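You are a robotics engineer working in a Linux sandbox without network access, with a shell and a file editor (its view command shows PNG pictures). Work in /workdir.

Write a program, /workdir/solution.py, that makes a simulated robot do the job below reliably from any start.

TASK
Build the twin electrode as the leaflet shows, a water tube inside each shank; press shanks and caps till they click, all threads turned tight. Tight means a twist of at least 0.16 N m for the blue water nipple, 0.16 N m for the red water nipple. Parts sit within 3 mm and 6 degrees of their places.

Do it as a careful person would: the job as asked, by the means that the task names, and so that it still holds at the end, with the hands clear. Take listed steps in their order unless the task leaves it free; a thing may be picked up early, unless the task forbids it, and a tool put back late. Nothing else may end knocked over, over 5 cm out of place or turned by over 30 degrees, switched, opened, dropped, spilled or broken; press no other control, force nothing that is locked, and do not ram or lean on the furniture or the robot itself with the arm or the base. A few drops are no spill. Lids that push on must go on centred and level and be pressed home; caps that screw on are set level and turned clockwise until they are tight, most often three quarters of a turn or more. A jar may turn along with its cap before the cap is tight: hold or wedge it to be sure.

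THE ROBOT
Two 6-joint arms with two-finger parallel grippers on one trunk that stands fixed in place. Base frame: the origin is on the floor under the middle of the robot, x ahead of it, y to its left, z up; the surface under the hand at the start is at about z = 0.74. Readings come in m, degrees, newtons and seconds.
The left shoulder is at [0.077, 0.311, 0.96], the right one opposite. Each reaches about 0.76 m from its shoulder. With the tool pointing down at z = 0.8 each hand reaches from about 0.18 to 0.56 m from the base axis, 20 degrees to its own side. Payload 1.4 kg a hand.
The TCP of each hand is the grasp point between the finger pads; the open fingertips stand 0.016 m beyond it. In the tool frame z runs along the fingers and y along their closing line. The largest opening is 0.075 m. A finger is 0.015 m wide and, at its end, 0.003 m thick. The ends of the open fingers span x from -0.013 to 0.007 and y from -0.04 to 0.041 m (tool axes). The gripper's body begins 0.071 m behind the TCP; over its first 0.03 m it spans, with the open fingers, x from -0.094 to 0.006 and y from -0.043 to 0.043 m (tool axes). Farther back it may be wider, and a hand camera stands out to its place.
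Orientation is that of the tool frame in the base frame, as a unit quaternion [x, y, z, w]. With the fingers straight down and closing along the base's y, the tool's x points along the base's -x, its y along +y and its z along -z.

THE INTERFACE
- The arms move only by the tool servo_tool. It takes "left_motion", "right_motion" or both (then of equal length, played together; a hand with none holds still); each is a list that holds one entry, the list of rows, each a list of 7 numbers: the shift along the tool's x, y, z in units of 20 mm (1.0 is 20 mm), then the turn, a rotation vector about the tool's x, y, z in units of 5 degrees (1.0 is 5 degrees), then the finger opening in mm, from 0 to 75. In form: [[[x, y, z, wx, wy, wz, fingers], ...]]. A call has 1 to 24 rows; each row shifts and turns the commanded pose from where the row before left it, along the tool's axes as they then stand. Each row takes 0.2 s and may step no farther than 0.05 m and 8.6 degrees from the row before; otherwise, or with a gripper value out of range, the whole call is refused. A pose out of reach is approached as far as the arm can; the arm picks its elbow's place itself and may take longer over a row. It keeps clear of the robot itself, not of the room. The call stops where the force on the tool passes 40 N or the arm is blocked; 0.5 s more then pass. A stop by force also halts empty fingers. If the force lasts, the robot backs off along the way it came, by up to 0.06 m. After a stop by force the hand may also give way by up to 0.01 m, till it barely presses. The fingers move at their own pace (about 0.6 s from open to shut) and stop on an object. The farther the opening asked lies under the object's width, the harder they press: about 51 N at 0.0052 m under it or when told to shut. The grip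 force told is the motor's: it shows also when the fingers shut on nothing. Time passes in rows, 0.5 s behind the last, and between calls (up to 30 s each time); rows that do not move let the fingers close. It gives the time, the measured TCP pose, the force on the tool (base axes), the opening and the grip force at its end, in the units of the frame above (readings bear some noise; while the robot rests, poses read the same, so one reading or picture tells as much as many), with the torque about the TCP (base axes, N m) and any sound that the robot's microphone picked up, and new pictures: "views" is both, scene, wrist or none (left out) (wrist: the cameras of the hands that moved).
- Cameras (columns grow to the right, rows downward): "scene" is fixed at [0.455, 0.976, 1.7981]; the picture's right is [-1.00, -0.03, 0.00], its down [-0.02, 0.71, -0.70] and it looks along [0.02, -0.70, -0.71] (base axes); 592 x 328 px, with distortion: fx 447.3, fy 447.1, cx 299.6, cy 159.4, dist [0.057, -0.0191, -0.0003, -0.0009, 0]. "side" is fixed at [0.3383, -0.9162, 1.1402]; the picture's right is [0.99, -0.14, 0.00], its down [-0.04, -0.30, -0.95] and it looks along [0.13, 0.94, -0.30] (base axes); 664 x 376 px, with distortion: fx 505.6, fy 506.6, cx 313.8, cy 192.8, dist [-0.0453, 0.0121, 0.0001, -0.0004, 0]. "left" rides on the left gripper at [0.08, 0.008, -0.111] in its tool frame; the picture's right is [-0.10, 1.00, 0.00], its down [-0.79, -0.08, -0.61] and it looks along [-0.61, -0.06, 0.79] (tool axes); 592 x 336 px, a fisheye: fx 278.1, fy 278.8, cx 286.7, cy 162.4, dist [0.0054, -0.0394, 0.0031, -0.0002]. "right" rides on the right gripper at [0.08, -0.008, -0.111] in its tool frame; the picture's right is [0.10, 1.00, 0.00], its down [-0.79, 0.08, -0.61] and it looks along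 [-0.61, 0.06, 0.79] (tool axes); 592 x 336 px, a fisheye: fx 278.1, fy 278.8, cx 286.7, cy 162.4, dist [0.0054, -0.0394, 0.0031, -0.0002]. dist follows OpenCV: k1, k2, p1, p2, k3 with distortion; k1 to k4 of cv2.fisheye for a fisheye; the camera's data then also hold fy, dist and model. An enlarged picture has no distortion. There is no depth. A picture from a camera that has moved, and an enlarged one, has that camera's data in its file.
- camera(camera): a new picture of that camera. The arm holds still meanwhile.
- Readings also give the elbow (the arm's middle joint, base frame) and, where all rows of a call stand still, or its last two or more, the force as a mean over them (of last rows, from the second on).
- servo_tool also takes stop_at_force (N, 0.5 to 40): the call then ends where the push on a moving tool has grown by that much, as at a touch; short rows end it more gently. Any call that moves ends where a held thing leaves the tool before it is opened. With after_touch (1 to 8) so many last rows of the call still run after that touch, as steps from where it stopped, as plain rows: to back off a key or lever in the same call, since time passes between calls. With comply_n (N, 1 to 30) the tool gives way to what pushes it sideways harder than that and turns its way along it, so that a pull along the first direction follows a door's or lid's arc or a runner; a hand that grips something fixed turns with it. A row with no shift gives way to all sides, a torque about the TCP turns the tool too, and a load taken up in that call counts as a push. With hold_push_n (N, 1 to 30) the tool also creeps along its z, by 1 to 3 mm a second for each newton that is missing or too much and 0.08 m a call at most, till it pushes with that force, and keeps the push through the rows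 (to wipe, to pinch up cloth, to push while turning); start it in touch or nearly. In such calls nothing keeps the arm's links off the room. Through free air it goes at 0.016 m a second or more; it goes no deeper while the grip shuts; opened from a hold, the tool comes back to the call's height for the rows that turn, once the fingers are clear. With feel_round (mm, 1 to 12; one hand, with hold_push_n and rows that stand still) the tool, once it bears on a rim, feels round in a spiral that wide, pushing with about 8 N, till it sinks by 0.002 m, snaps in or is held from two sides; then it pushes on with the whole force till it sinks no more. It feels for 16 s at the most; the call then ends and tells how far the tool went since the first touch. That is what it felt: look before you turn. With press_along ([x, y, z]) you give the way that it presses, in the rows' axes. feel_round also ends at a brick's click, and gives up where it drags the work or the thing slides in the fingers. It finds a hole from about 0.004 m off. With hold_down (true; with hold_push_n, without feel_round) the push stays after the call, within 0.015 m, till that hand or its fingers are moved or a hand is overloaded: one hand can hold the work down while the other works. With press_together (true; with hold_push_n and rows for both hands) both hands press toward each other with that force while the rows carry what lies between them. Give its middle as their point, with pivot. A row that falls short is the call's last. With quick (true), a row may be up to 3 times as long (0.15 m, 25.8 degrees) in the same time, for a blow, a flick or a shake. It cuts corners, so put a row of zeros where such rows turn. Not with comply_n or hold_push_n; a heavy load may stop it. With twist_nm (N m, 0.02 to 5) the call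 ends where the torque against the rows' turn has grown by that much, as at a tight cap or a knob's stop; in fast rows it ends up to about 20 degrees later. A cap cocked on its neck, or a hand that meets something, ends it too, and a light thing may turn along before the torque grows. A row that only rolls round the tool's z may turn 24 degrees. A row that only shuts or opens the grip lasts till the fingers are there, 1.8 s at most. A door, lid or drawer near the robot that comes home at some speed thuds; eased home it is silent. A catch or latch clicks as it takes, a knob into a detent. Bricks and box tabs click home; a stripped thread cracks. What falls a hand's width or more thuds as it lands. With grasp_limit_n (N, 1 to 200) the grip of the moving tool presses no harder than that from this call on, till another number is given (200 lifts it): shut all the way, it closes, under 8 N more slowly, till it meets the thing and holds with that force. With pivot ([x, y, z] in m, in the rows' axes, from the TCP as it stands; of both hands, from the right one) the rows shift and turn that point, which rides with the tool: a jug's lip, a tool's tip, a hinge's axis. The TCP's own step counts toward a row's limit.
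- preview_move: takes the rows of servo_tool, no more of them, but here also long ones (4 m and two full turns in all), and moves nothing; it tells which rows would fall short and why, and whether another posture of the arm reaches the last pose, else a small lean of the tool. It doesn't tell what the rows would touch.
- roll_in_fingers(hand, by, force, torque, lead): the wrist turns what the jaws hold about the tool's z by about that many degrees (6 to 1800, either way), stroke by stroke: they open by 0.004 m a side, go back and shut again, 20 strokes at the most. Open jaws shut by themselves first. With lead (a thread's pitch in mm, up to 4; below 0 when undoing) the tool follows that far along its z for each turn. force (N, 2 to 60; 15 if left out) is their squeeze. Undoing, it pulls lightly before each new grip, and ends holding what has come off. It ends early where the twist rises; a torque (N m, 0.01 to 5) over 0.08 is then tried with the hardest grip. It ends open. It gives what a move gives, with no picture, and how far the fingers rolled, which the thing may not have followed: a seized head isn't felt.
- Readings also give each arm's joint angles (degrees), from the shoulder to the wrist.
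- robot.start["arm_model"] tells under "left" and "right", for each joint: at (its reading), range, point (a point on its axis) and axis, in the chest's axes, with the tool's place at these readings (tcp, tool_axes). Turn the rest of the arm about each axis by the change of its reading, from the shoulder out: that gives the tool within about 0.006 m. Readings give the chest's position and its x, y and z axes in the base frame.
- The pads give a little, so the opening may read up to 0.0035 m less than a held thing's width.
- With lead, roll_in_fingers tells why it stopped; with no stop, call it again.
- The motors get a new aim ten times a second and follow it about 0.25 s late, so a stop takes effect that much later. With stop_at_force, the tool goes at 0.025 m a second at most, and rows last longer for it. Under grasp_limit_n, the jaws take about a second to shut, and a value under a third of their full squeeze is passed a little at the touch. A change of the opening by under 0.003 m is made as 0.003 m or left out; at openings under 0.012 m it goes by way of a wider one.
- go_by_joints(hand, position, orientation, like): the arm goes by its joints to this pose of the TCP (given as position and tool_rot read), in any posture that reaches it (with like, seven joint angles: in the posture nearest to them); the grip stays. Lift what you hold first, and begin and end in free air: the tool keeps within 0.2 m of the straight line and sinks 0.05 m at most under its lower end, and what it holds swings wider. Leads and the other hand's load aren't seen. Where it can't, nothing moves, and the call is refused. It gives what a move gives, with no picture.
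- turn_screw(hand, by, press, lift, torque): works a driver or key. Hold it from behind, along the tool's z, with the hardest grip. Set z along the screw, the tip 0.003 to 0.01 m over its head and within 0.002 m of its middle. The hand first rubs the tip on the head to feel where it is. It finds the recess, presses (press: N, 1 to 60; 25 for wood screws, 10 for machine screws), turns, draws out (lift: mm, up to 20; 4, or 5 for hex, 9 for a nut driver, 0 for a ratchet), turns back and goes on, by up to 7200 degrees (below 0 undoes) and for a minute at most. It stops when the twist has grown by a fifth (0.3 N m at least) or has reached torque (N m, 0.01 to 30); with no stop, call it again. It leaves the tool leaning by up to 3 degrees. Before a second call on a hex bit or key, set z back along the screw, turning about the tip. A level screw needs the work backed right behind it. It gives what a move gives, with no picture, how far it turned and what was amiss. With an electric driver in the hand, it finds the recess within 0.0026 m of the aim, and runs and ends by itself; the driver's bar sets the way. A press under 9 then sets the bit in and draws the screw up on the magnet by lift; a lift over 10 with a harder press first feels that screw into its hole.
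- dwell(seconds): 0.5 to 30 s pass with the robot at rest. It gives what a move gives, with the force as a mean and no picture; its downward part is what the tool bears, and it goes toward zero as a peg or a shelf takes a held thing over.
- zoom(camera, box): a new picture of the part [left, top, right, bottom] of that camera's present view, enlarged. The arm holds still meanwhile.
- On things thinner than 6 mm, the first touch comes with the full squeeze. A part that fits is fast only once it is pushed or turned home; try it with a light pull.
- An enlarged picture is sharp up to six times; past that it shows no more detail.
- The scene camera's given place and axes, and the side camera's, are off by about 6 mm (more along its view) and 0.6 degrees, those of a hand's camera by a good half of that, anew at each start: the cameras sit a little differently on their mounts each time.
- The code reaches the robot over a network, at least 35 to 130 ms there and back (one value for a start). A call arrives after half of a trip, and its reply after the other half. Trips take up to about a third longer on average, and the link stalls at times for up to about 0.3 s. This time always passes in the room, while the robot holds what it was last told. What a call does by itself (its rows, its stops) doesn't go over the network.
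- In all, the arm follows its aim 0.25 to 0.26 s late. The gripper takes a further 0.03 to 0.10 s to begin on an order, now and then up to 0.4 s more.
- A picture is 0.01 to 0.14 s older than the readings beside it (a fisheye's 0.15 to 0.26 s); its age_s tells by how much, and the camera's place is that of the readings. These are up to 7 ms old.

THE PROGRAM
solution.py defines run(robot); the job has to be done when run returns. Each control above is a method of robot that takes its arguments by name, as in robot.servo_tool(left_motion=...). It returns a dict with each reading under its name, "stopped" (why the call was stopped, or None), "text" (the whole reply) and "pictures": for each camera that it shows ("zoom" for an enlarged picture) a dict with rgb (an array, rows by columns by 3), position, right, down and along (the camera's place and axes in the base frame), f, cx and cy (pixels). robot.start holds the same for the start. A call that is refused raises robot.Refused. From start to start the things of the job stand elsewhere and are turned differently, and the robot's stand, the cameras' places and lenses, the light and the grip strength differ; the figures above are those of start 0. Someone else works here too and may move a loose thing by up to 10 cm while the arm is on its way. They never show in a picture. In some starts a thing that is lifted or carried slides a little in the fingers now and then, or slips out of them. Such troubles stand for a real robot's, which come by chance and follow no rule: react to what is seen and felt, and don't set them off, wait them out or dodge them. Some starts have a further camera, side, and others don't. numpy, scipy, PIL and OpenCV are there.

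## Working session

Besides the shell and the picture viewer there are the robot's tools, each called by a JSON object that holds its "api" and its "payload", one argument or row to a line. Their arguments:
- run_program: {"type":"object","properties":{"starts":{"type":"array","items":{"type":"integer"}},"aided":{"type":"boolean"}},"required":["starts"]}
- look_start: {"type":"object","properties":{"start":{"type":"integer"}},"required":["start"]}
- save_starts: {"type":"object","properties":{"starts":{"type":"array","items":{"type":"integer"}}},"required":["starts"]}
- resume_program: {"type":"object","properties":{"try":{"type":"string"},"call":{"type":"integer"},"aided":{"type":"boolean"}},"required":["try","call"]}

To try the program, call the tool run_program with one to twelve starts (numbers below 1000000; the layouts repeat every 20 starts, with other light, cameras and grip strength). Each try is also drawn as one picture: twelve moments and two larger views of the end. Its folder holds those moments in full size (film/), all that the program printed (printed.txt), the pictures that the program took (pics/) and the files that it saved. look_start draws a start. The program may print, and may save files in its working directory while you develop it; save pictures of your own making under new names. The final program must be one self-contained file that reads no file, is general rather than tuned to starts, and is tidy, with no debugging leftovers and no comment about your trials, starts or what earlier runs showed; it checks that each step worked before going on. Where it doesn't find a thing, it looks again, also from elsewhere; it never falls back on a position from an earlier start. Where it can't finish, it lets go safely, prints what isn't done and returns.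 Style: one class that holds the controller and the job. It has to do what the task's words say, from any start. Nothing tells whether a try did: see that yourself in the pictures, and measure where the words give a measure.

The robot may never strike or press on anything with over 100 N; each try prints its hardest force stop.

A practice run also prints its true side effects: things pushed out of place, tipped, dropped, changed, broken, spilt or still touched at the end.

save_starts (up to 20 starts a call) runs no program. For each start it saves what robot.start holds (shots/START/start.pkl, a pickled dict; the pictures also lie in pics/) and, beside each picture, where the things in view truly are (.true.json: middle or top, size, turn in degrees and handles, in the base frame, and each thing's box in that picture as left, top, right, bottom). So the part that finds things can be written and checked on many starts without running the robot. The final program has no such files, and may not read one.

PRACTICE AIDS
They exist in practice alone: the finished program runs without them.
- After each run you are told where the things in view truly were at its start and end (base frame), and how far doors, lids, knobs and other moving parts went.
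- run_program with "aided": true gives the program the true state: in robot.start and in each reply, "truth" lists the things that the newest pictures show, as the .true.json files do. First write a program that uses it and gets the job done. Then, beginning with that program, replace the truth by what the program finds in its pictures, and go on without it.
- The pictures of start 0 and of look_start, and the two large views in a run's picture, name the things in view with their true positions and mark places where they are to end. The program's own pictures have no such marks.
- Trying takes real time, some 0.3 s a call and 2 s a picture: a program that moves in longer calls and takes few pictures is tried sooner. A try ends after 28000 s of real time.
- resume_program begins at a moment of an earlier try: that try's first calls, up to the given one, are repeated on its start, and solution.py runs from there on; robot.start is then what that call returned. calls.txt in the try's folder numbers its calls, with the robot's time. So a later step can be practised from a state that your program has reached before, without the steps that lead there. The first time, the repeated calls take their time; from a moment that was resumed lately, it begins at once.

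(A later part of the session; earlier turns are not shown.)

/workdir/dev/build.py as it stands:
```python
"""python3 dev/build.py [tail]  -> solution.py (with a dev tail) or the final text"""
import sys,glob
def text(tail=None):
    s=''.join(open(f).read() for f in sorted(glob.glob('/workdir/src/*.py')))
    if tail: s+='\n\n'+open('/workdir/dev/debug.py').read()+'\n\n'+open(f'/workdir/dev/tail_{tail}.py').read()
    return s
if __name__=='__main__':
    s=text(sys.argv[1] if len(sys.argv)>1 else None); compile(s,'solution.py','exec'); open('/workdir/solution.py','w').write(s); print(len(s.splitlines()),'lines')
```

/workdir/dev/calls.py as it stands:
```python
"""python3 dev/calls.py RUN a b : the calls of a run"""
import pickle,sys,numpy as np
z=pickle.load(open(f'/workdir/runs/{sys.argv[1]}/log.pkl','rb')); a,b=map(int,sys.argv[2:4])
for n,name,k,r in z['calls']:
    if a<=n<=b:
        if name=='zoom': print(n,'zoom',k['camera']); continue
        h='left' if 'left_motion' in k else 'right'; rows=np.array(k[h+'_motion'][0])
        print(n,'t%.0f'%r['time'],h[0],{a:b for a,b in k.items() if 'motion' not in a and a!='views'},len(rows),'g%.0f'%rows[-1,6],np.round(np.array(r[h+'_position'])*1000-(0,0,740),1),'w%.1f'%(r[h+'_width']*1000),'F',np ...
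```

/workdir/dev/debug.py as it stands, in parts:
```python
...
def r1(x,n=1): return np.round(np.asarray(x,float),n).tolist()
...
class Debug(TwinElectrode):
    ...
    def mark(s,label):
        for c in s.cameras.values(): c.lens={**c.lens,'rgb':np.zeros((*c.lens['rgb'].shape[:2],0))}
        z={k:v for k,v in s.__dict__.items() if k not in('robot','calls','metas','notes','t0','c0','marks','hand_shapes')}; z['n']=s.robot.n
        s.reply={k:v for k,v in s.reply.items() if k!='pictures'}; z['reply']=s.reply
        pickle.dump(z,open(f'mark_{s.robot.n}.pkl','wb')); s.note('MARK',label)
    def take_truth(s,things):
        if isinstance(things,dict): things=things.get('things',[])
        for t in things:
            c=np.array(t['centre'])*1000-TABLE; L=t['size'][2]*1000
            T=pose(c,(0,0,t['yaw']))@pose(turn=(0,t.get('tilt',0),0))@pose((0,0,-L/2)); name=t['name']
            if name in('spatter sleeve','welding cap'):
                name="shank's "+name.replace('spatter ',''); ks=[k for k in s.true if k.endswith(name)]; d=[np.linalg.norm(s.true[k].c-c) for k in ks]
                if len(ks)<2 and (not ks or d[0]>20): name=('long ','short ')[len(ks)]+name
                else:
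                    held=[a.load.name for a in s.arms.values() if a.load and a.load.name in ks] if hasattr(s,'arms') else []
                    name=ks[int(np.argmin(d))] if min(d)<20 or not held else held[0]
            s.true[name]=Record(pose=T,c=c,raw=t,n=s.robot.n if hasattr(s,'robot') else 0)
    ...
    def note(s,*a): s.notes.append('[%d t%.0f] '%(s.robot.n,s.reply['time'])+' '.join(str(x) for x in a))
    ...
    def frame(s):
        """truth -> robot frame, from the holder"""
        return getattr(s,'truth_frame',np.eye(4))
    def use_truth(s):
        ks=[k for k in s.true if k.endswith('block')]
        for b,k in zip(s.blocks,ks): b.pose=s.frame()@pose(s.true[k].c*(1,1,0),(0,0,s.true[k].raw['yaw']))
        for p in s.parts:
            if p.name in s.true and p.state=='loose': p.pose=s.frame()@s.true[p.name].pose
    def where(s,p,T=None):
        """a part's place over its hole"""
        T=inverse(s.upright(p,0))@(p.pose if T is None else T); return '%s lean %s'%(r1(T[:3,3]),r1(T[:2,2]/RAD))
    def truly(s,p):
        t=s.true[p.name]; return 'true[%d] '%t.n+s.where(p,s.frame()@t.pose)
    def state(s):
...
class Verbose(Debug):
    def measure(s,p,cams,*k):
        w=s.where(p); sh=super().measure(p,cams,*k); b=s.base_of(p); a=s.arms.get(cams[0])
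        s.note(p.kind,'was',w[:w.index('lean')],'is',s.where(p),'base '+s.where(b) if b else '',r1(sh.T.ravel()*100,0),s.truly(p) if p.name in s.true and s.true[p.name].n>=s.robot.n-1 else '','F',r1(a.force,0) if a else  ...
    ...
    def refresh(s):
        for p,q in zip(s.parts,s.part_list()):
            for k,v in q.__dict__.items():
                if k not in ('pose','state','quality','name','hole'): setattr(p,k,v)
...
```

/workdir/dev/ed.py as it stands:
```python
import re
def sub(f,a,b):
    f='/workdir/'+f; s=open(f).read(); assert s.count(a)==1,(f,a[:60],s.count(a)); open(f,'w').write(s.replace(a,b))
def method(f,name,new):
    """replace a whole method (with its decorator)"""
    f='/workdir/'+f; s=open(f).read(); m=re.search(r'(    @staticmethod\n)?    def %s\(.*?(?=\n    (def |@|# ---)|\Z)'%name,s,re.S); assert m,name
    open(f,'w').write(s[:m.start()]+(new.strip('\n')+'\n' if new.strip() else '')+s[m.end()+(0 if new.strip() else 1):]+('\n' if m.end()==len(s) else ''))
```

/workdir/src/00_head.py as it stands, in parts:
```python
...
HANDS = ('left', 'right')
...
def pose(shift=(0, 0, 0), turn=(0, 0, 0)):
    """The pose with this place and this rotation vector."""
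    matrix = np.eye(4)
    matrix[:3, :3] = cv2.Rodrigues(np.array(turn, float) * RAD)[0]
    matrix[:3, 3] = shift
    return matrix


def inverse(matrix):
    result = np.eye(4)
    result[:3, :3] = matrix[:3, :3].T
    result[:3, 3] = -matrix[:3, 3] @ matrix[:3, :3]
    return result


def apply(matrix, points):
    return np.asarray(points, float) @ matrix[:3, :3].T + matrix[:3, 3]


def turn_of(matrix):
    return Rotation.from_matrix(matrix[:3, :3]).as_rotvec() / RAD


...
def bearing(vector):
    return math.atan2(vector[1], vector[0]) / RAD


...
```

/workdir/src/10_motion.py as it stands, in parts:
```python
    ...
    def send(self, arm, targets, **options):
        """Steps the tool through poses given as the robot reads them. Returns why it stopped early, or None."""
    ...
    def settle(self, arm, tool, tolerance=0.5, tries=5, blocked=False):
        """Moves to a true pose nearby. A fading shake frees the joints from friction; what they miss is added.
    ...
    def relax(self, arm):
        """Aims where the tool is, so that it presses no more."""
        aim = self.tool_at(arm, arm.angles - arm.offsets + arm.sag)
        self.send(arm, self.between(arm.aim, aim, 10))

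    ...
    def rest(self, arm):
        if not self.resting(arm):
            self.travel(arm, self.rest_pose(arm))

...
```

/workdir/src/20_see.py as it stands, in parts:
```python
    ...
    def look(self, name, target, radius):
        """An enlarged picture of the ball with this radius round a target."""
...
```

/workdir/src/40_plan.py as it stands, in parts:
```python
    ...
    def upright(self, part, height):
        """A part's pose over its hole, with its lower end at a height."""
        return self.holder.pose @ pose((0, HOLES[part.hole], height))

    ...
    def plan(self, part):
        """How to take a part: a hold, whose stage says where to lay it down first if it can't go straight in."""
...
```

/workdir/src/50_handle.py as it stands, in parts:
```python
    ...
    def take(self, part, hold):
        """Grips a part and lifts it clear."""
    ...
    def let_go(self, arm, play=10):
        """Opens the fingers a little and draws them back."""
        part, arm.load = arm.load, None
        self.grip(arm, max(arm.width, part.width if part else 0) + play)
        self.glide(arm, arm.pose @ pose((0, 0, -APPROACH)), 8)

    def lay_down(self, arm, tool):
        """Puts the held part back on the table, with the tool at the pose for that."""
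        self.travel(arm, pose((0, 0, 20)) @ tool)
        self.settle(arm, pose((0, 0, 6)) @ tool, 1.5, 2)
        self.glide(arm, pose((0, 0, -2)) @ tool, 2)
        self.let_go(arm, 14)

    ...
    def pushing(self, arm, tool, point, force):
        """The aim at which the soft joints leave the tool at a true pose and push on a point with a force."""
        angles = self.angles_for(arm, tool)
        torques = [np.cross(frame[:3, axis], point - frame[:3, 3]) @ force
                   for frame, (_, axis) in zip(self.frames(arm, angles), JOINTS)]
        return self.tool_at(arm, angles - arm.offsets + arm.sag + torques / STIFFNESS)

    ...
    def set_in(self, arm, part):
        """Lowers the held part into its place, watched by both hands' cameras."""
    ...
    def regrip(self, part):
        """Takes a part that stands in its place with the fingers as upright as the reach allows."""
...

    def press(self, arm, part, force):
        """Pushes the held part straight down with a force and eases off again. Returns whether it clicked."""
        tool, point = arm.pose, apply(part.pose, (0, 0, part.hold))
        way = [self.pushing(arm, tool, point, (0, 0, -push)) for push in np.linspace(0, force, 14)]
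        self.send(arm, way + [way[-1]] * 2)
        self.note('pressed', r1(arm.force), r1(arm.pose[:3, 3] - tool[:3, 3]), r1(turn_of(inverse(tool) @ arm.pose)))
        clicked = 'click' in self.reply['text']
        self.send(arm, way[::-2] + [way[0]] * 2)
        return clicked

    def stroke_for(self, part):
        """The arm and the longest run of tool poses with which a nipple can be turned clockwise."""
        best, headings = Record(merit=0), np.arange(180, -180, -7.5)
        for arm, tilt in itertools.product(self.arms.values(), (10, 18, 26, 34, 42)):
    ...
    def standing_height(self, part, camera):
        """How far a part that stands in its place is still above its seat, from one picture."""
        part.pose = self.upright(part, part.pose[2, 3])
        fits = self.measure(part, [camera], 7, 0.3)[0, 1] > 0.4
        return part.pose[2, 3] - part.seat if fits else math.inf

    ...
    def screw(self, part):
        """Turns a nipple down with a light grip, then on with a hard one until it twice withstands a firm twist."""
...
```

```bash
cd /workdir; cut -c1-220 runs/018_start0/notes.txt
```

```text
[105 t154] stroke 24.8 [-0.01, 0.27, 0.1] [7.8, -3.7, 0.3]
[109 t161] nipple was [0.0, 0.0, 48.1]  is [-0.1, -0.4, 47.6] lean [0.4, 0.2]  [94.0, 96.0] true[109] [0.0, 0.0, 48.0] lean [0.0, 0.0] F [-4.0, 2.0, 1.0]
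[112 t170] stroke 24.8 [-0.08, 0.21, 0.0] [-3.0, 2.6, 0.3]
[116 t178] nipple was [0.0, 0.0, 47.6]  is [-0.1, -0.4, 46.9] lean [0.4, 0.1]  [95.0, 96.0] true[116] [0.0, -0.0, 47.0] lean [0.0, 0.0] F [10.0, -4.0, 1.0]
[119 t187] stroke 24.8 [-0.1, -0.07, -0.01] [-10.9, 4.7, 0.5]
[123 t194] nipple was [0.0, 0.0, 46.9]  is [-0.1, -0.4, 46.3] lean [0.4, 0.2]  [93.0, 98.0] true[123] [0.0, 0.0, 46.0] lean [0.0, 0.0] F [2.0, -1.0, 0.0]
[126 t203] stroke 25.0 [-0.04, 0.1, 0.1] [-7.7, 3.2, 0.5]
[130 t210] nipple was [0.0, 0.0, 46.3]  is [-0.1, -0.4, 45.7] lean [0.4, 0.1]  [93.0, 98.0] true[130] [0.0, 0.0, 46.0] lean [0.0, 0.0] F [-5.0, 2.0, 0.0]
[133 t220] stroke 24.8 [-0.14, 0.26, -0.03] [10.1, -2.5, 0.9]
[137 t227] nipple was [0.0, 0.0, 45.7]  is [-0.1, -0.4, 45.0] lean [0.5, 0.2]  [95.0, 98.0] true[137] [-0.0, -0.0, 45.0] lean [0.0, 0.0] F [-10.0, 5.0, 1.0]
[140 t236] stroke 25.0 [0.0, 0.02, 0.06] [-4.5, 2.4, -1.1]
[144 t243] nipple was [0.0, 0.0, 45.0]  is [-0.2, -0.4, 44.5] lean [0.5, 0.1]  [90.0, 98.0] true[144] [0.0, 0.0, 44.0] lean [0.0, 0.0] F [-6.0, 2.0, -0.0]
[147 t252] stroke 25.0 [-0.08, 0.13, 0.12] [-5.9, 4.0, 0.5]
[151 t260] nipple was [0.0, 0.0, 44.5]  is [-0.2, -0.4, 43.9] lean [0.4, 0.1]  [96.0, 99.0] true[151] [0.0, 0.0, 44.0] lean [0.0, 0.0] F [6.0, -3.0, 0.0]
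[154 t269] stroke 24.8 [-0.01, -0.06, 0.09] [7.7, -3.6, 1.8]
[158 t276] nipple was [0.0, 0.0, 43.9]  is [-0.2, -0.4, 43.2] lean [0.5, 0.1]  [94.0, 97.0] true[158] [0.0, -0.0, 43.0] lean [0.0, 0.0] F [-4.0, 3.0, 1.0]
[161 t285] stroke 24.5 [-0.09, -0.01, 0.06] [-6.9, 2.6, -0.2]
[165 t292] nipple was [0.0, 0.0, 43.2]  is [-0.2, -0.4, 42.6] lean [0.4, 0.2]  [95.0, 98.0] true[165] [0.0, 0.0, 42.0] lean [0.0, 0.0] F [-6.0, 4.0, 2.0]
[168 t301] stroke 24.299999999999997 [-0.06, 0.06, 0.2] [-1.8, -0.6, 0.5]
[172 t308] nipple was [0.0, -0.0, 42.6]  is [-0.1, -0.4, 42.3] lean [0.4, 0.1]  [93.0, 96.0] true[172] [0.0, 0.0, 42.0] lean [0.0, 0.0] F [-6.0, 4.0, 1.0]
[175 t314] stroke 24.299999999999997 [0.2, 0.52, 0.76] [8.7, -4.8, 1.0]
[182 t326] stroke 24.0 [0.25, 0.25, 0.61] [-2.3, 1.0, 0.5]
[187 t332] MARK screwed
[187 t332] PLAN blue dust cap left 18 36 4.3 False
[190 t338] last look True [-1.6, -0.8, -1.0, 0.2, 0.1, 0.0]
[195 t349] closed blue dust cap width 17.0 in hand [4.2, 0.0, 23.0] [-0.31, -0.0, -0.95]
[202 t359] dust cap was [-1.4, -0.6, 97.2]  is [-1.6, -0.7, 97.3] lean [-0.7, -2.5] base [-0.1, -0.1, 42.0] lean [0.5, 0.4] [92.0, 99.0, 100.0, 100.0, 98.0, 93.0] true[202] [-2.0, -1.0, 97.0] lean [0.0, 0.0] F [-0.0, -0.
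[208 t368] dust cap was [-0.6, 0.8, 84.5]  is [-0.7, 1.7, 84.1] lean [0.2, -0.3] base [-0.1, -0.2, 42.0] lean [0.4, 0.8] [89.0, 98.0, 100.0, 89.0, 98.0, 94.0] true[208] [-0.9, 2.3, 84.0] lean [-0.6, -1.9] F [-1.0, -0.0, 
[213 t375] dust cap was [-0.4, 0.3, 86.1]  is [-0.6, -0.2, 86.1] lean [0.2, 0.5] base [-0.0, -0.2, 41.9] lean [0.2, 0.9] [90.0, 99.0, 100.0, 100.0, 99.0, 94.0] true[213] [-0.8, 0.5, 86.0] lean [-0.9, -2.9] F [-1.0, 0.0, 
[217 t380] dust cap was [0.2, 0.2, 79.1]  is [0.2, 0.2, 79.3] lean [0.0, 0.6] base [0.0, -0.2, 42.0] lean [0.0, 1.0] [89.0, 96.0, 100.0, 100.0, 100.0, 95.0] true[217] [0.1, 0.3, 79.0] lean [-0.6, -1.9] F [2.0, -1.0, 0.0]
[221 t386] dust cap was [-0.1, -0.2, 76.3]  is [0.2, 0.2, 76.9] lean [-0.2, 0.2] base [0.0, -0.2, 42.0] lean [-0.0, 1.0] [90.0, 97.0, 100.0, 100.0, 100.0, 97.0] true[221] [0.1, 0.3, 77.0] lean [-0.6, -1.9] F [-0.0, -1.0,
[221 t386] MARK in
[225 t390] dust cap was [0.2, 0.2, 76.9]  is [0.3, -0.0, 79.3] lean [3.2, 7.8] base [-0.0, -0.2, 42.0] lean [0.2, 1.0] [88.0, 96.0, 100.0, 100.0, 100.0, 95.0] true[225] [1.5, 2.3, 79.1] lean [-2.6, -7.5] F [-4.0, 2.0, -2
[225 t390] MARK released
[232 t403] closed blue dust cap width 17.3 in hand [1.5, -0.0, 20.9] [-0.31, 0.0, -0.95]
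[233 t407] pressed [0.2, -0.4, 8.6] [-0.6, 0.4, -8.4] [0.1, 0.6, -0.0]
[235 t410] dust cap was [0.0, -0.0, 73.4]  is [0.3, 0.1, 73.0] lean [0.0, 0.0] base [0.1, -0.3, 42.1] lean [-0.4, 1.4] [87.0, 93.0, 100.0] true[235] [0.4, 2.2, 73.1] lean [-2.3, -6.6] F [-3.0, 1.0, 0.0]
[236 t414] pressed [-2.4, 1.2, 19.1] [-1.6, 0.3, -4.7] [0.2, 1.0, 0.2]
[238 t416] dust cap was [0.0, 0.0, 72.7]  is [0.3, 0.2, 72.9] lean [0.0, 0.0] base [0.1, -0.3, 42.3] lean [-0.6, 1.7] [87.0, 89.0, 99.0] true[238] [0.5, 2.3, 73.1] lean [-2.6, -7.5] F [-6.0, 1.0, 0.0]
[239 t416]   < stops so far: 1 | stopped in row 16 (left hand): the arm was blocked; the commanded pose is now the measured one
[239 t420] pressed [1.7, -1.0, 3.3] [-0.7, -1.6, -0.4] [0.5, 0.3, -0.0]
[239 t420] Traceback (most recent call last):
  File "solution.py", line 1421, in run
    try: d.main()
         ~~~~~~^^
  File "solution.py", line 1458, in main
    for i in (2,4,6,8,10): s.one(s.parts[i])
                           ~~~~~^^^^^^^^^^^^
  File "solution.py", line 1452, in one
    c=s.press(a,p,f); s.standing_height(p,a.name)
  File "solution.py", line 1280, in press
    self.send(arm, way[::-2] + [way[0]] * 2)
    ~~~~~~~~~^^^^^^^^^^^^^^^^^^^^^^^^^^^^^^^
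  File "solution.py", line 310, in send
    self.read(self.robot.servo_tool(**{arm.name + '_motion': [rows]}, views='none', **options))
              ~~~~~~~~~~~~~~~~~~~~~^^^^^^^^^^^^^^^^^^^^^^^^^^^^^^^^^^^^^^^^^^^^^^^^^^^^^^^^^^^
  File "solution.py", line 1355, in call
    r=f(**k); s.n+=1; d=s._d
           ~~~~~~~~~~~~^^
Refused: row 1 steps farther than a row can; nothing moved
```

```bash
cd /workdir; NOGUESS=1 python3 dev/pv.py 018_start0 216:238; python3 dev/calls.py 018_start0 214 240
```

```text
214 t378 l {} 9 g0 [523.   89.3 106.3] w17.0 F [-0.  0. -0.] M [0.0, 0.0, 0.01]   []
215 t380 l {} 8 g0 [522.2  90.3 103.7] w17.0 F [ 2. -1.  0.] M [-0.02, 0.0, -0.02]   []
216 zoom left
217 zoom right
218 t384 l {} 10 g0 [521.8  89.6 100.9] w17.0 F [-1.  0.  3.] M [0.0, 0.05, -0.01]   []
219 t386 l {} 8 g0 [521.9  89.7 100.7] w17.0 F [-0. -1.  5.] M [-0.01, 0.0, -0.02]   []
220 zoom left
221 zoom right
222 t388 l {} 2 g28 [521.7  90.   97.9] w28.0 F [-1.  0.  2.] M [-0.02, 0.05, 0.0]   []
223 t390 l {} 7 g28 [509.   98.8 133.7] w28.0 F [-4.  2. -2.] M [-0.04, 0.0, -0.02]   []
224 zoom left
225 zoom right
226 t391 l {} 3 g36 [512.9 110.3 135.2] w36.0 F [-4. -0. -1.] M [0.03, -0.05, 0.06]   []
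227 t394 l {} 12 g36 [518.  101.4 109.9] w36.0 F [ 0.  1. -0.] M [0.0, -0.03, -0.02]   []
228 t396 l {} 8 g36 [518.3  99.6 111.5] w36.0 F [ 1. -0.  0.] M [0.02, 0.02, 0.03]   []
229 t399 l {} 8 g36 [519.3  99.4 112.7] w36.0 F [0. 0. 0.] M [-0.01, -0.03, 0.0]   []
230 t400 l {} 4 g36 [521.5  94.9 103.3] w36.0 F [-3.  0.  1.] M [0.01, 0.06, -0.02]   []
231 t402 l {} 8 g36 [521.4  94.1 100.2] w36.0 F [0. 0. 1.] M [-0.01, 0.03, -0.03]   []
232 t403 l {'grasp_limit_n': 200} 2 g0 [521.4  94.1 100.3] w17.3 F [0. 0. 0.] M [-0.02, 0.0, -0.01]   []
233 t407 l {} 16 g0 [520.8  94.5  91.9] w17.3 F [ 0. -0.  9.] M [0.06, -0.11, 0.01]   []
234 t410 l {} 9 g0 [521.6  94.5  94.3] w17.3 F [-3.  1.  0.] M [0.04, -0.02, 0.02]   []
235 zoom left
236 t414 l {} 16 g0 [520.   94.8  89.5] w17.3 F [-2.  1. 19.] M [0.02, -0.16, -0.02]   []
237 t416 l {} 9 g0 [521.7  94.9  93.6] w17.3 F [-6.  1.  0.] M [-0.01, -0.06, 0.06]   []
238 zoom left
239 t420 l {} 16 g0 [521.   93.3  93.2] w17.3 F [ 2. -1.  3.] M [0.09, -0.06, -0.02]  stopped in row 16 (left hand): the arm was blocked; the comm []
```

View /workdir/dev/t.png

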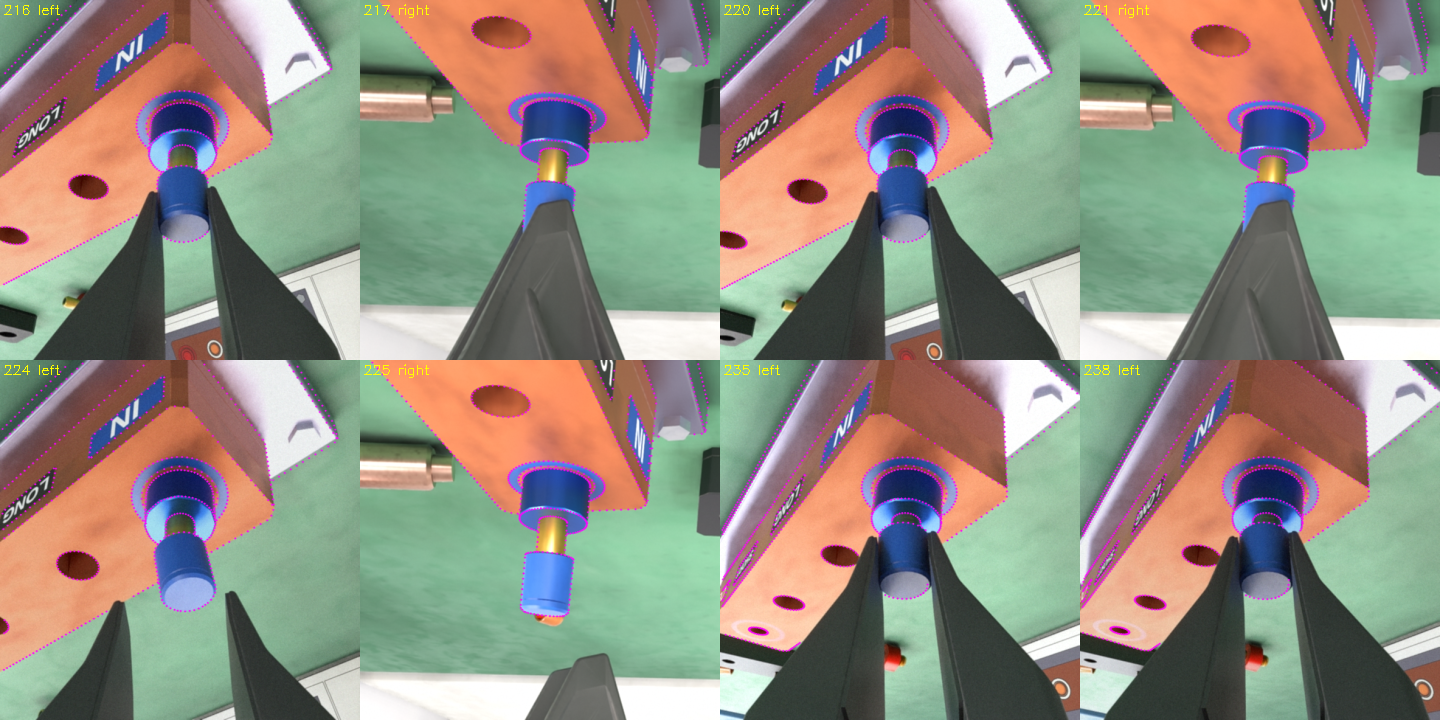

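```bash
cd /workdir; cat > dev/e.py <<'E'
from ed import *
f='src/50_handle.py'
method(f,'press','''
    def press(self, arm, part, force):
        """Sets the held part upright, pushes it straight down with a force and eases off. Returns whether it clicked."""
        place = self.upright(part, part.pose[2, 3])
        tool = place @ pose(turn=(0, 0, bearing(inverse(place)[:3, :3] @ part.pose[:3, 0]))) @ inverse(part.in_hand)
        self.settle(arm, tool, 0.8, 2, blocked=True)
        point = apply(place, (0, 0, part.hold))
        self.send(arm, [self.pushing(arm, tool, point, (0, 0, -push)) for push in np.linspace(0, force, 16)])
        self.note('pressed', r1(arm.force), r1(arm.pose[:3, 3] - tool[:3, 3]), r1(turn_of(inverse(tool) @ arm.pose)))
        clicked = 'click' in self.reply['text']
        self.relax(arm)
        return clicked
''')
sub('dev/debug.py',"T=pose(c,(0,0,t['yaw']))","T=pose(c,(0,0,t['yaw']))")
sub('dev/debug.py',"""t=s.true[p.name]; return 'true[%d] '%t.n+s.where(p,s.frame()@t.pose)""","""t=s.true[p.name]; c=apply(inverse(s.upright(p,0))@s.frame(),t.c)-(0,0,p.length/2); return 'true %s tilt %s'%(r1(c,0),t.raw.get('tilt',0))""")
E
python3 dev/e.py
cat > dev/tail_x.py <<'E'
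SAVED=('018_start0',221)
class Test(Verbose):
    def one(s,p):
        h=s.plan(p); a=h.arm; s.note('PLAN',p.name,a.name,h.tilt,h.opening,r1(h.total),h.stage is not None)
        if h.stage is not None:
            s.take(p,h); s.lay_down(a,h.stage); s.rest(a); s.look('scene',p.pose[:3,3],200); s.note('staged',r1(p.pose[:3,3]),r1(p.pose[:3,2],2)); s.use_truth(); s.note('truly',r1(p.pose[:3,3]),r1(p.pose[:3,2],2)); return s.one(p)
        s.take(p,h); cams=s.set_in(a,p); s.mark('in'); s.let_go(a); s.measure(p,cams,3); p.state='done'; s.mark('released')
        if p.kind=='nipple': s.screw(p); p.pose=s.upright(p,p.seat); s.mark('screwed')
        if p.kind in ('shank','cap','dust cap'):
            a=s.regrip(p)
            for f in (10,20,28):
                c=s.press(a,p,f); s.standing_height(p,a.name)
                if c: break
            s.let_go(a); s.standing_height(p,a.name); s.mark('pressed')
    def main(s):
        s.refresh()
        p=s.parts[2]; a=s.arms['left']
        for f in (8,14,20,28):
            c=s.press(a,p,f); s.measure(p,HANDS,4); p.in_hand=inverse(a.pose)@p.pose
            if c: break
        s.let_go(a); s.measure(p,HANDS,4); p.state='done'; s.mark('pressed')
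        for i in (4,6,8,10): s.one(s.parts[i])
E
python3 dev/build.py x
```

```text
1464 lines
```

{"api": "resume_program", "payload": {
  "try": "018_start0",
  "call": 221,
  "aided": true
}}

```text
start 0: the program ran to its end; ended at 577 s after 120 calls; force stops 0; side effects: twin shank long is still touched; picture: runs/019_start0/film.png
truly, at the start (base frame, m): long water tube middle [0.417, 0.211, 0.791], turned -100.0 degrees; spatter sleeve middle [0.367, 0.345, 0.752], turned -39.0 degrees; short water tube middle [0.601, -0.274, 0.779], turned -83.0 degrees; spatter sleeve middle [0.44, -0.18, 0.752], turned -46.0 degrees; long shank middle [0.651, 0.148, 0.752], turned 164.0 degrees; welding cap middle [0.633, 0.402, 0.748], turned 121.0 degrees; blue water nipple middle [0.567, 0.334, 0.753], turned -104.0 degrees; blue dust cap middle [0.498, 0.275, 0.75], turned -81.0 degrees; short shank middle [0.517, -0.164, 0.752], turned 148.0 degrees; welding cap middle [0.556, -0.353, 0.748], turned -149.0 degrees; red water nipple middle [0.669, -0.158, 0.753], turned -173.0 degrees; red dust cap middle [0.346, -0.24, 0.75], turned -51.0 degrees; long shank block middle [0.417, 0.211, 0.75], turned -100.0 degrees
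truly, at the end (base frame, m): long water tube middle [0.529, 0.035, 0.807], turned -59.0 degrees; spatter sleeve middle [0.367, 0.345, 0.752], turned -39.0 degrees; short water tube middle [0.601, -0.274, 0.779], turned -83.0 degrees; spatter sleeve middle [0.44, -0.18, 0.752], turned -46.0 degrees; long shank middle [0.531, 0.036, 0.842], turned -142.0 degrees; welding cap middle [0.633, 0.402, 0.748], turned 121.0 degrees; blue water nipple middle [0.525, 0.09, 0.802], turned 173.0 degrees; blue dust cap middle [0.525, 0.09, 0.816], turned -109.0 degrees; short shank middle [0.517, -0.164, 0.752], turned 148.0 degrees; welding cap middle [0.556, -0.353, 0.748], turned -149.0 degrees; red water nipple middle [0.669, -0.158, 0.753], turned -173.0 degrees; red dust cap middle [0.346, -0.24, 0.75], turned -51.0 degrees; long shank block middle [0.418, 0.211, 0.75], turned -100.0 degrees; leaflet middle [0.844, 0.047, 0.873], turned -87.0 degrees; short shank block middle [0.601, -0.274, 0.75], turned -83.0 degrees
Traceback (most recent call last):
  File "solution.py", line 1423, in run
    try: d.main()
         ~~~~~~^^
  File "solution.py", line 1464, in main
    for i in (4,6,8,10): s.one(s.parts[i])
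                         ~~~~~^^^^^^^^^^^^
  File "solution.py", line 1449, in one
    s.take(p,h); cams=s.set_in(a,p); s.mark('in'); s.let_go(a); s.measure(p,cams,3); p.state='done'; s.mark('released')
                      ~~~~~~~~^^^^^
  File "solution.py", line 1249, in set_in
    measure(2)
    ~~~~~~~^^^
  File "solution.py", line 1229, in measure
    raise RuntimeError(f'the {part.name} is not made out in the hand')
RuntimeError: the long shank is not made out in the hand

real 200 s, cpu 10 s, sim 577 s, calls 341, pics 42
```

```bash
cd /workdir; cut -c1-220 runs/019_start0/notes.txt
```

```text
[223 t392] pressed [-2.1, 0.5, 6.1] [-0.7, -0.1, -5.2] [-0.2, 0.8, 0.2]
[226 t394] dust cap was [0.3, 0.6, 73.5]  is [0.1, 0.2, 72.6] lean [0.4, -0.1] base [0.0, -0.3, 42.0] lean [-0.1, 1.1] [89.0, 96.0, 100.0, 100.0, 100.0, 98.0] true [0.0, 0.0, 72.0] tilt 1 F [-2.0, 2.0, -2.0]
[228 t400] pressed [-3.1, 1.0, 12.4] [-1.4, 0.3, -5.2] [-0.4, 1.1, 0.4]
[231 t402] dust cap was [-0.3, -0.2, 71.5]  is [0.1, 0.2, 71.7] lean [0.0, -0.7] base [0.1, -0.3, 42.0] lean [-0.1, 1.2] [88.0, 95.0, 98.0, 100.0, 100.0, 97.0] true [0.0, 0.0, 71.0] tilt 1 F [-4.0, 2.0, -1.0]
[233 t405]   < heard: snap
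[233 t409] pressed [1.2, -1.0, 17.3] [-1.9, 0.3, -9.0] [-0.4, 1.2, 0.4]
[236 t412] dust cap was [0.2, -0.3, 67.2]  is [0.1, 0.1, 66.5] lean [0.2, -0.5] base [0.0, 0.3, 41.5] lean [-0.1, -0.4] [87.0, 94.0, 100.0, 94.0, 100.0, 98.0] true [0.0, 0.0, 66.0] tilt 1 F [8.0, -4.0, 0.0]
[238 t418] pressed [-2.0, 2.0, 25.3] [-5.1, 1.2, -9.0] [-0.2, 2.1, 0.2]
[241 t421] dust cap was [-0.5, 0.4, 65.6]  is [0.1, 0.1, 66.5] lean [0.2, -0.9] base [0.0, 0.3, 41.6] lean [-0.0, -0.6] [87.0, 95.0, 100.0, 91.0, 99.0, 98.0] true [0.0, 0.0, 66.0] tilt 1 F [-3.0, 2.0, -1.0]
[245 t425] dust cap was [0.1, 0.1, 66.5]  is [0.2, -0.0, 66.4] lean [0.2, -0.1] base [0.1, 0.1, 41.7] lean [-0.2, -0.6] [85.0, 95.0, 100.0, 95.0, 99.0, 98.0] true [0.0, 0.0, 66.0] tilt 1 F [8.0, -4.0, -0.0]
[245 t425] MARK pressed
[245 t425] PLAN long water tube left 34 26 2.8 False
[248 t429] last look True [0.2, -0.5, -0.6, -0.2, -0.3, -0.0]
[253 t440] closed long water tube width 6.7 in hand [42.8, -0.0, 69.0] [-0.56, 0.0, -0.83]
[261 t453] tube was [-4.8, -1.3, 67.6]  is [-4.6, -0.6, 66.9] lean [0.3, 0.1]  [100.0, 99.0, 88.0, 95.0] true [-5.0, -1.0, 67.0] tilt 0 F [0.0, -0.0, 0.0]
[267 t463] tube was [0.5, 0.3, 39.6]  is [0.3, -0.1, 39.6] lean [0.1, -0.2]  [100.0, 95.0, 99.0, 100.0] true [-0.0, -0.0, 39.0] tilt 0 F [-3.0, 2.0, -0.0]
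[271 t468] tube was [-0.4, -0.1, 32.2]  is [-0.3, 0.3, 32.2] lean [0.2, 0.0]  [100.0, 93.0, 98.0, 100.0] true [-0.0, -0.0, 32.0] tilt 0 F [-2.0, 1.0, -1.0]
[274 t472] tube was [0.3, -0.1, 20.2]  is [0.3, 0.2, 20.2] lean [0.1, 0.0]  [98.0, 92.0, 100.0, 96.0] true [-0.0, -0.0, 20.0] tilt 0 F [-0.0, 1.0, 1.0]
[274 t472] MARK in
[278 t475] tube was [0.3, 0.2, 20.2]  is [0.2, 0.1, 20.7] lean [0.2, 0.1]  [99.0, 92.0, 89.0, 99.0] true [-0.0, -0.0, 20.0] tilt 0 F [2.0, -1.0, 0.0]
[278 t475] MARK released
[278 t475] PLAN long shank left -50 37.2 7.7 False
[281 t480] last look True [-0.1, -0.9, 1.5, 0.3, -0.2, -0.0]
[285 t488] closed long shank width 20.0 in hand [-34.8, -0.0, 40.7] [0.75, 0.0, -0.66]
[289 t500] AIM OFF left [-9.9, -5.9, 4.3] [0.3, -2.2, -0.4]
[294 t505] shank was [-7.5, 0.4, 119.5]  is [-7.8, 0.0, 118.4] lean [1.0, 1.4] base [0.3, 0.1, 20.6] lean [0.7, -0.2] [82.0, 94.0, 65.0, 37.0, 0.0, 76.0] true [-7.0, 1.0, 114.0] tilt 2 F [1.0, -2.0, -0.0]
[300 t515] shank was [1.2, 0.0, 117.4]  is [0.9, -0.5, 118.8] lean [-0.1, -0.2] base [1.9, -0.5, 20.5] lean [0.2, -0.2] [83.0, 93.0, 66.0, 53.0, 12.0, 41.0] true [-0.0, -1.0, 114.0] tilt 0 F [1.0, -1.0, 1.0]
[304 t520] shank was [2.6, -0.9, 118.3]  is [2.7, -0.9, 118.7] lean [-0.2, 0.3] base [1.7, -0.3, 20.2] lean [0.5, -0.6] [88.0, 94.0, 66.0, 45.0, 17.0, 45.0] true [2.0, -1.0, 114.0] tilt 0 F [-1.0, 1.0, 0.0]
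[310 t529] shank was [3.5, -0.4, 118.3]  is [3.6, -0.6, 118.2] lean [-0.2, -0.5] base [1.3, 0.0, 20.3] lean [1.0, -0.8] [83.0, 94.0, 70.0, 42.0, 63.0, 52.0] true [3.0, -1.0, 114.0] tilt 1 F [-0.0, 0.0, 2.0]
[316 t539] shank was [3.0, -1.5, 118.5]  is [1.5, -4.9, 120.5] lean [0.8, 2.2] base [-0.1, 1.2, 19.9] lean [3.4, -2.8] [83.0, 94.0, 73.0, 38.0, 0.0, 83.0] true [3.0, -1.0, 114.0] tilt 0 F [-1.0, 0.0, 1.0]
[322 t548] shank was [4.6, -3.3, 116.1]  is [4.1, -4.0, 115.7] lean [0.1, 0.5] base [0.0, 1.2, 19.9] lean [2.3, -2.3] [92.0, 93.0, 78.0, 41.0, 0.0, 97.0] true [5.0, -1.0, 108.0] tilt 2 F [0.0, -0.0, -3.0]
[326 t554] shank was [3.4, -2.8, 117.1]  is [1.2, 0.4, 119.3] lean [0.4, -2.8] base [0.2, 1.2, 19.9] lean [1.6, -1.9] [90.0, 93.0, 49.0, 0.0, 49.0, 97.0] true [5.0, 1.0, 110.0] tilt 2 F [-0.0, 2.0, -3.0]
[329 t556] shank was [2.4, -1.9, 107.3]  is [2.6, -4.6, 106.4] lean [-1.7, 0.5] base [0.2, 1.1, 19.9] lean [2.5, -2.4] [91.0, 91.0, 53.0, 0.0, 0.0, 92.0] true [6.0, -0.0, 98.0] tilt 1 F [2.0, -2.0, -2.0]
[335 t567] shank was [-0.5, -0.8, 60.2]  is [-1.2, -2.4, 60.9] lean [-0.4, -0.1] base [0.2, 1.1, 19.9] lean [2.5, -2.4] [70.0, 88.0, 52.0, 0.0, 0.0, 0.0] true [3.0, 2.0, 52.0] tilt 2 F [-2.0, -1.0, 2.0]
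[341 t577] shank was [2.1, -0.8, 59.9]  is [-0.6, -2.9, 56.4] lean [-0.4, 0.2] base [0.2, 1.1, 19.9] lean [2.5, -2.4] [69.0, 87.0, 40.0, 0.0, 0.0, 0.0] true [6.0, 3.0, 53.0] tilt 4 F [-5.0, 0.0, 4.0]
[341 t577] Traceback (most recent call last):
  File "solution.py", line 1423, in run
    try: d.main()
         ~~~~~~^^
  File "solution.py", line 1464, in main
    for i in (4,6,8,10): s.one(s.parts[i])
                         ~~~~~^^^^^^^^^^^^
  File "solution.py", line 1449, in one
    s.take(p,h); cams=s.set_in(a,p); s.mark('in'); s.let_go(a); s.measure(p,cams,3); p.state='done'; s.mark('released')
                      ~~~~~~~~^^^^^
  File "solution.py", line 1249, in set_in
    measure(2)
    ~~~~~~~^^^
  File "solution.py", line 1229, in measure
    raise RuntimeError(f'the {part.name} is not made out in the hand')
RuntimeError: the long shank is not made out in the hand
```

```bash
cd /workdir; NOGUESS=1 SIZE=480 python3 dev/pv.py 019_start0 281 293 294 303 304 341
```

```text
(no output)
```

View /workdir/dev/t.png

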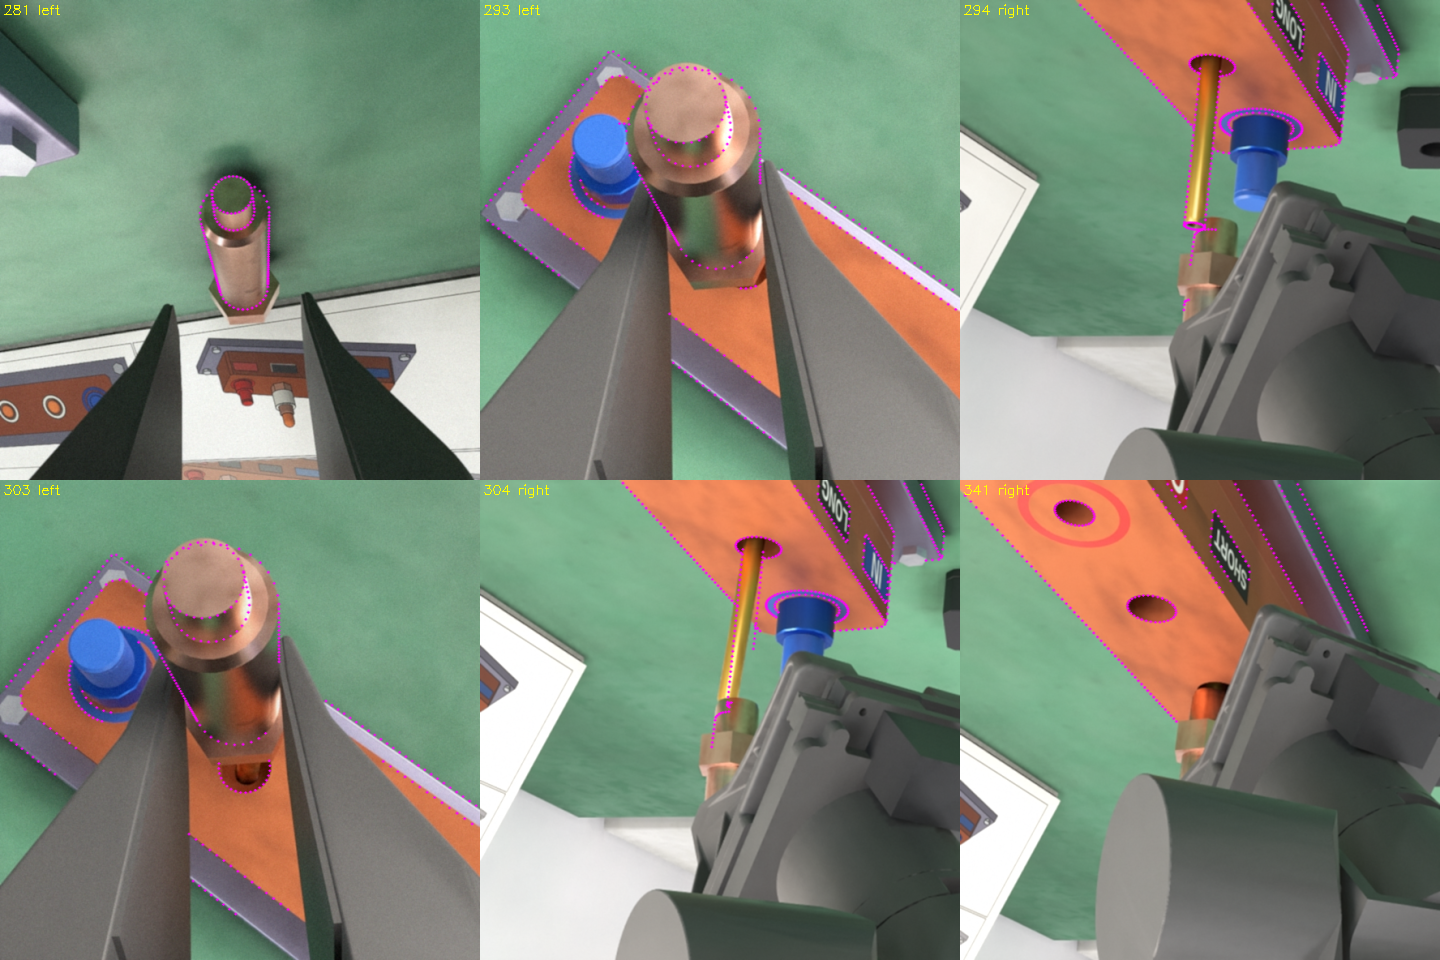

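```bash
cd /workdir; cat dev/lay.py; cat dev/data.py
```

```text
from off import *
import json
HP=pickle.load(open('/workdir/dev/holders.pkl','rb'))
def layout(st):
    d=fake(st)
    for f in glob.glob(f'/workdir/shots/{st}/pics/*.true.json'):
        j=json.load(open(f)); d.take_truth(j if isinstance(j,list) else j.get('things'))
    d.use_truth(); c=HP[st][0]*1000
    d.holder.pose=pose((373,442,0),(0,0,45)) if st==2 else pose((530,round(c[1]/50)*50,0))
    return d
def show(d,p,h):
    if h.total>99: return 'NONE(r%.0f)'%min(np.linalg.norm((apply(p.pose,p.shape.centre)-s)[:2]) for s in SHOULDERS.values())
    if h.stage is None: return '%s%d:%.0f'%(h.arm.name[0],h.tilt,h.total)
    return 'S%s%.0f:%.0f'%(h.arm.name[0],np.degrees(np.arcsin(min(1,abs(h.tool[:3,1]@p.pose[:3,2])))),h.total)
def plan(st):
    d=layout(st); out=[]; t0=time.time()
    for p in d.parts:
        h=d.plan(p); txt=show(d,p,h)
        if h.total>99:
            e=layout(st); q=[x for x in e.parts if x.name==p.name][0]; txt+='<'+show(e,q,e.plan(q))+'>'
        out.append(txt); p.pose=d.upright(p,p.seat); p.state='home'
    return '%2d %s  %.0fs'%(st,' '.join(out),time.time()-t0)
if __name__=='__main__':
    import multiprocessing as mp
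    for l in mp.Pool(2).imap(plan,[int(a) for a in sys.argv[1:]] or range(20)): print(l,flush=True)
from off import *
RC=pickle.load(open('/workdir/dev/recal.pkl','rb')); RUNS=list(RC)
BLOCK=solid([('black',box((-25,25),(-75,75),(0,21),4))],spacing=3); BLOCK.sharp=BLOCK.piece>=0
def load(name):
    r=Run(name); z=RC[name]; r.restore(z); d=r.d
    r.truth={k.replace('spatter sleeve',"shank's sleeve").replace('t welding',"t shank's welding").replace('g welding',"g shank's welding"):z['frame']@T for k,T in r.log['true'].items()}
    return r
def with_truth(r):
    d=r.d
    for p in d.parts: p.pose=r.truth.get(p.name)
    d.blocks=[Record(name=k,shape=BLOCK,pose=T) for k,T in r.truth.items() if k.endswith('block')]
```

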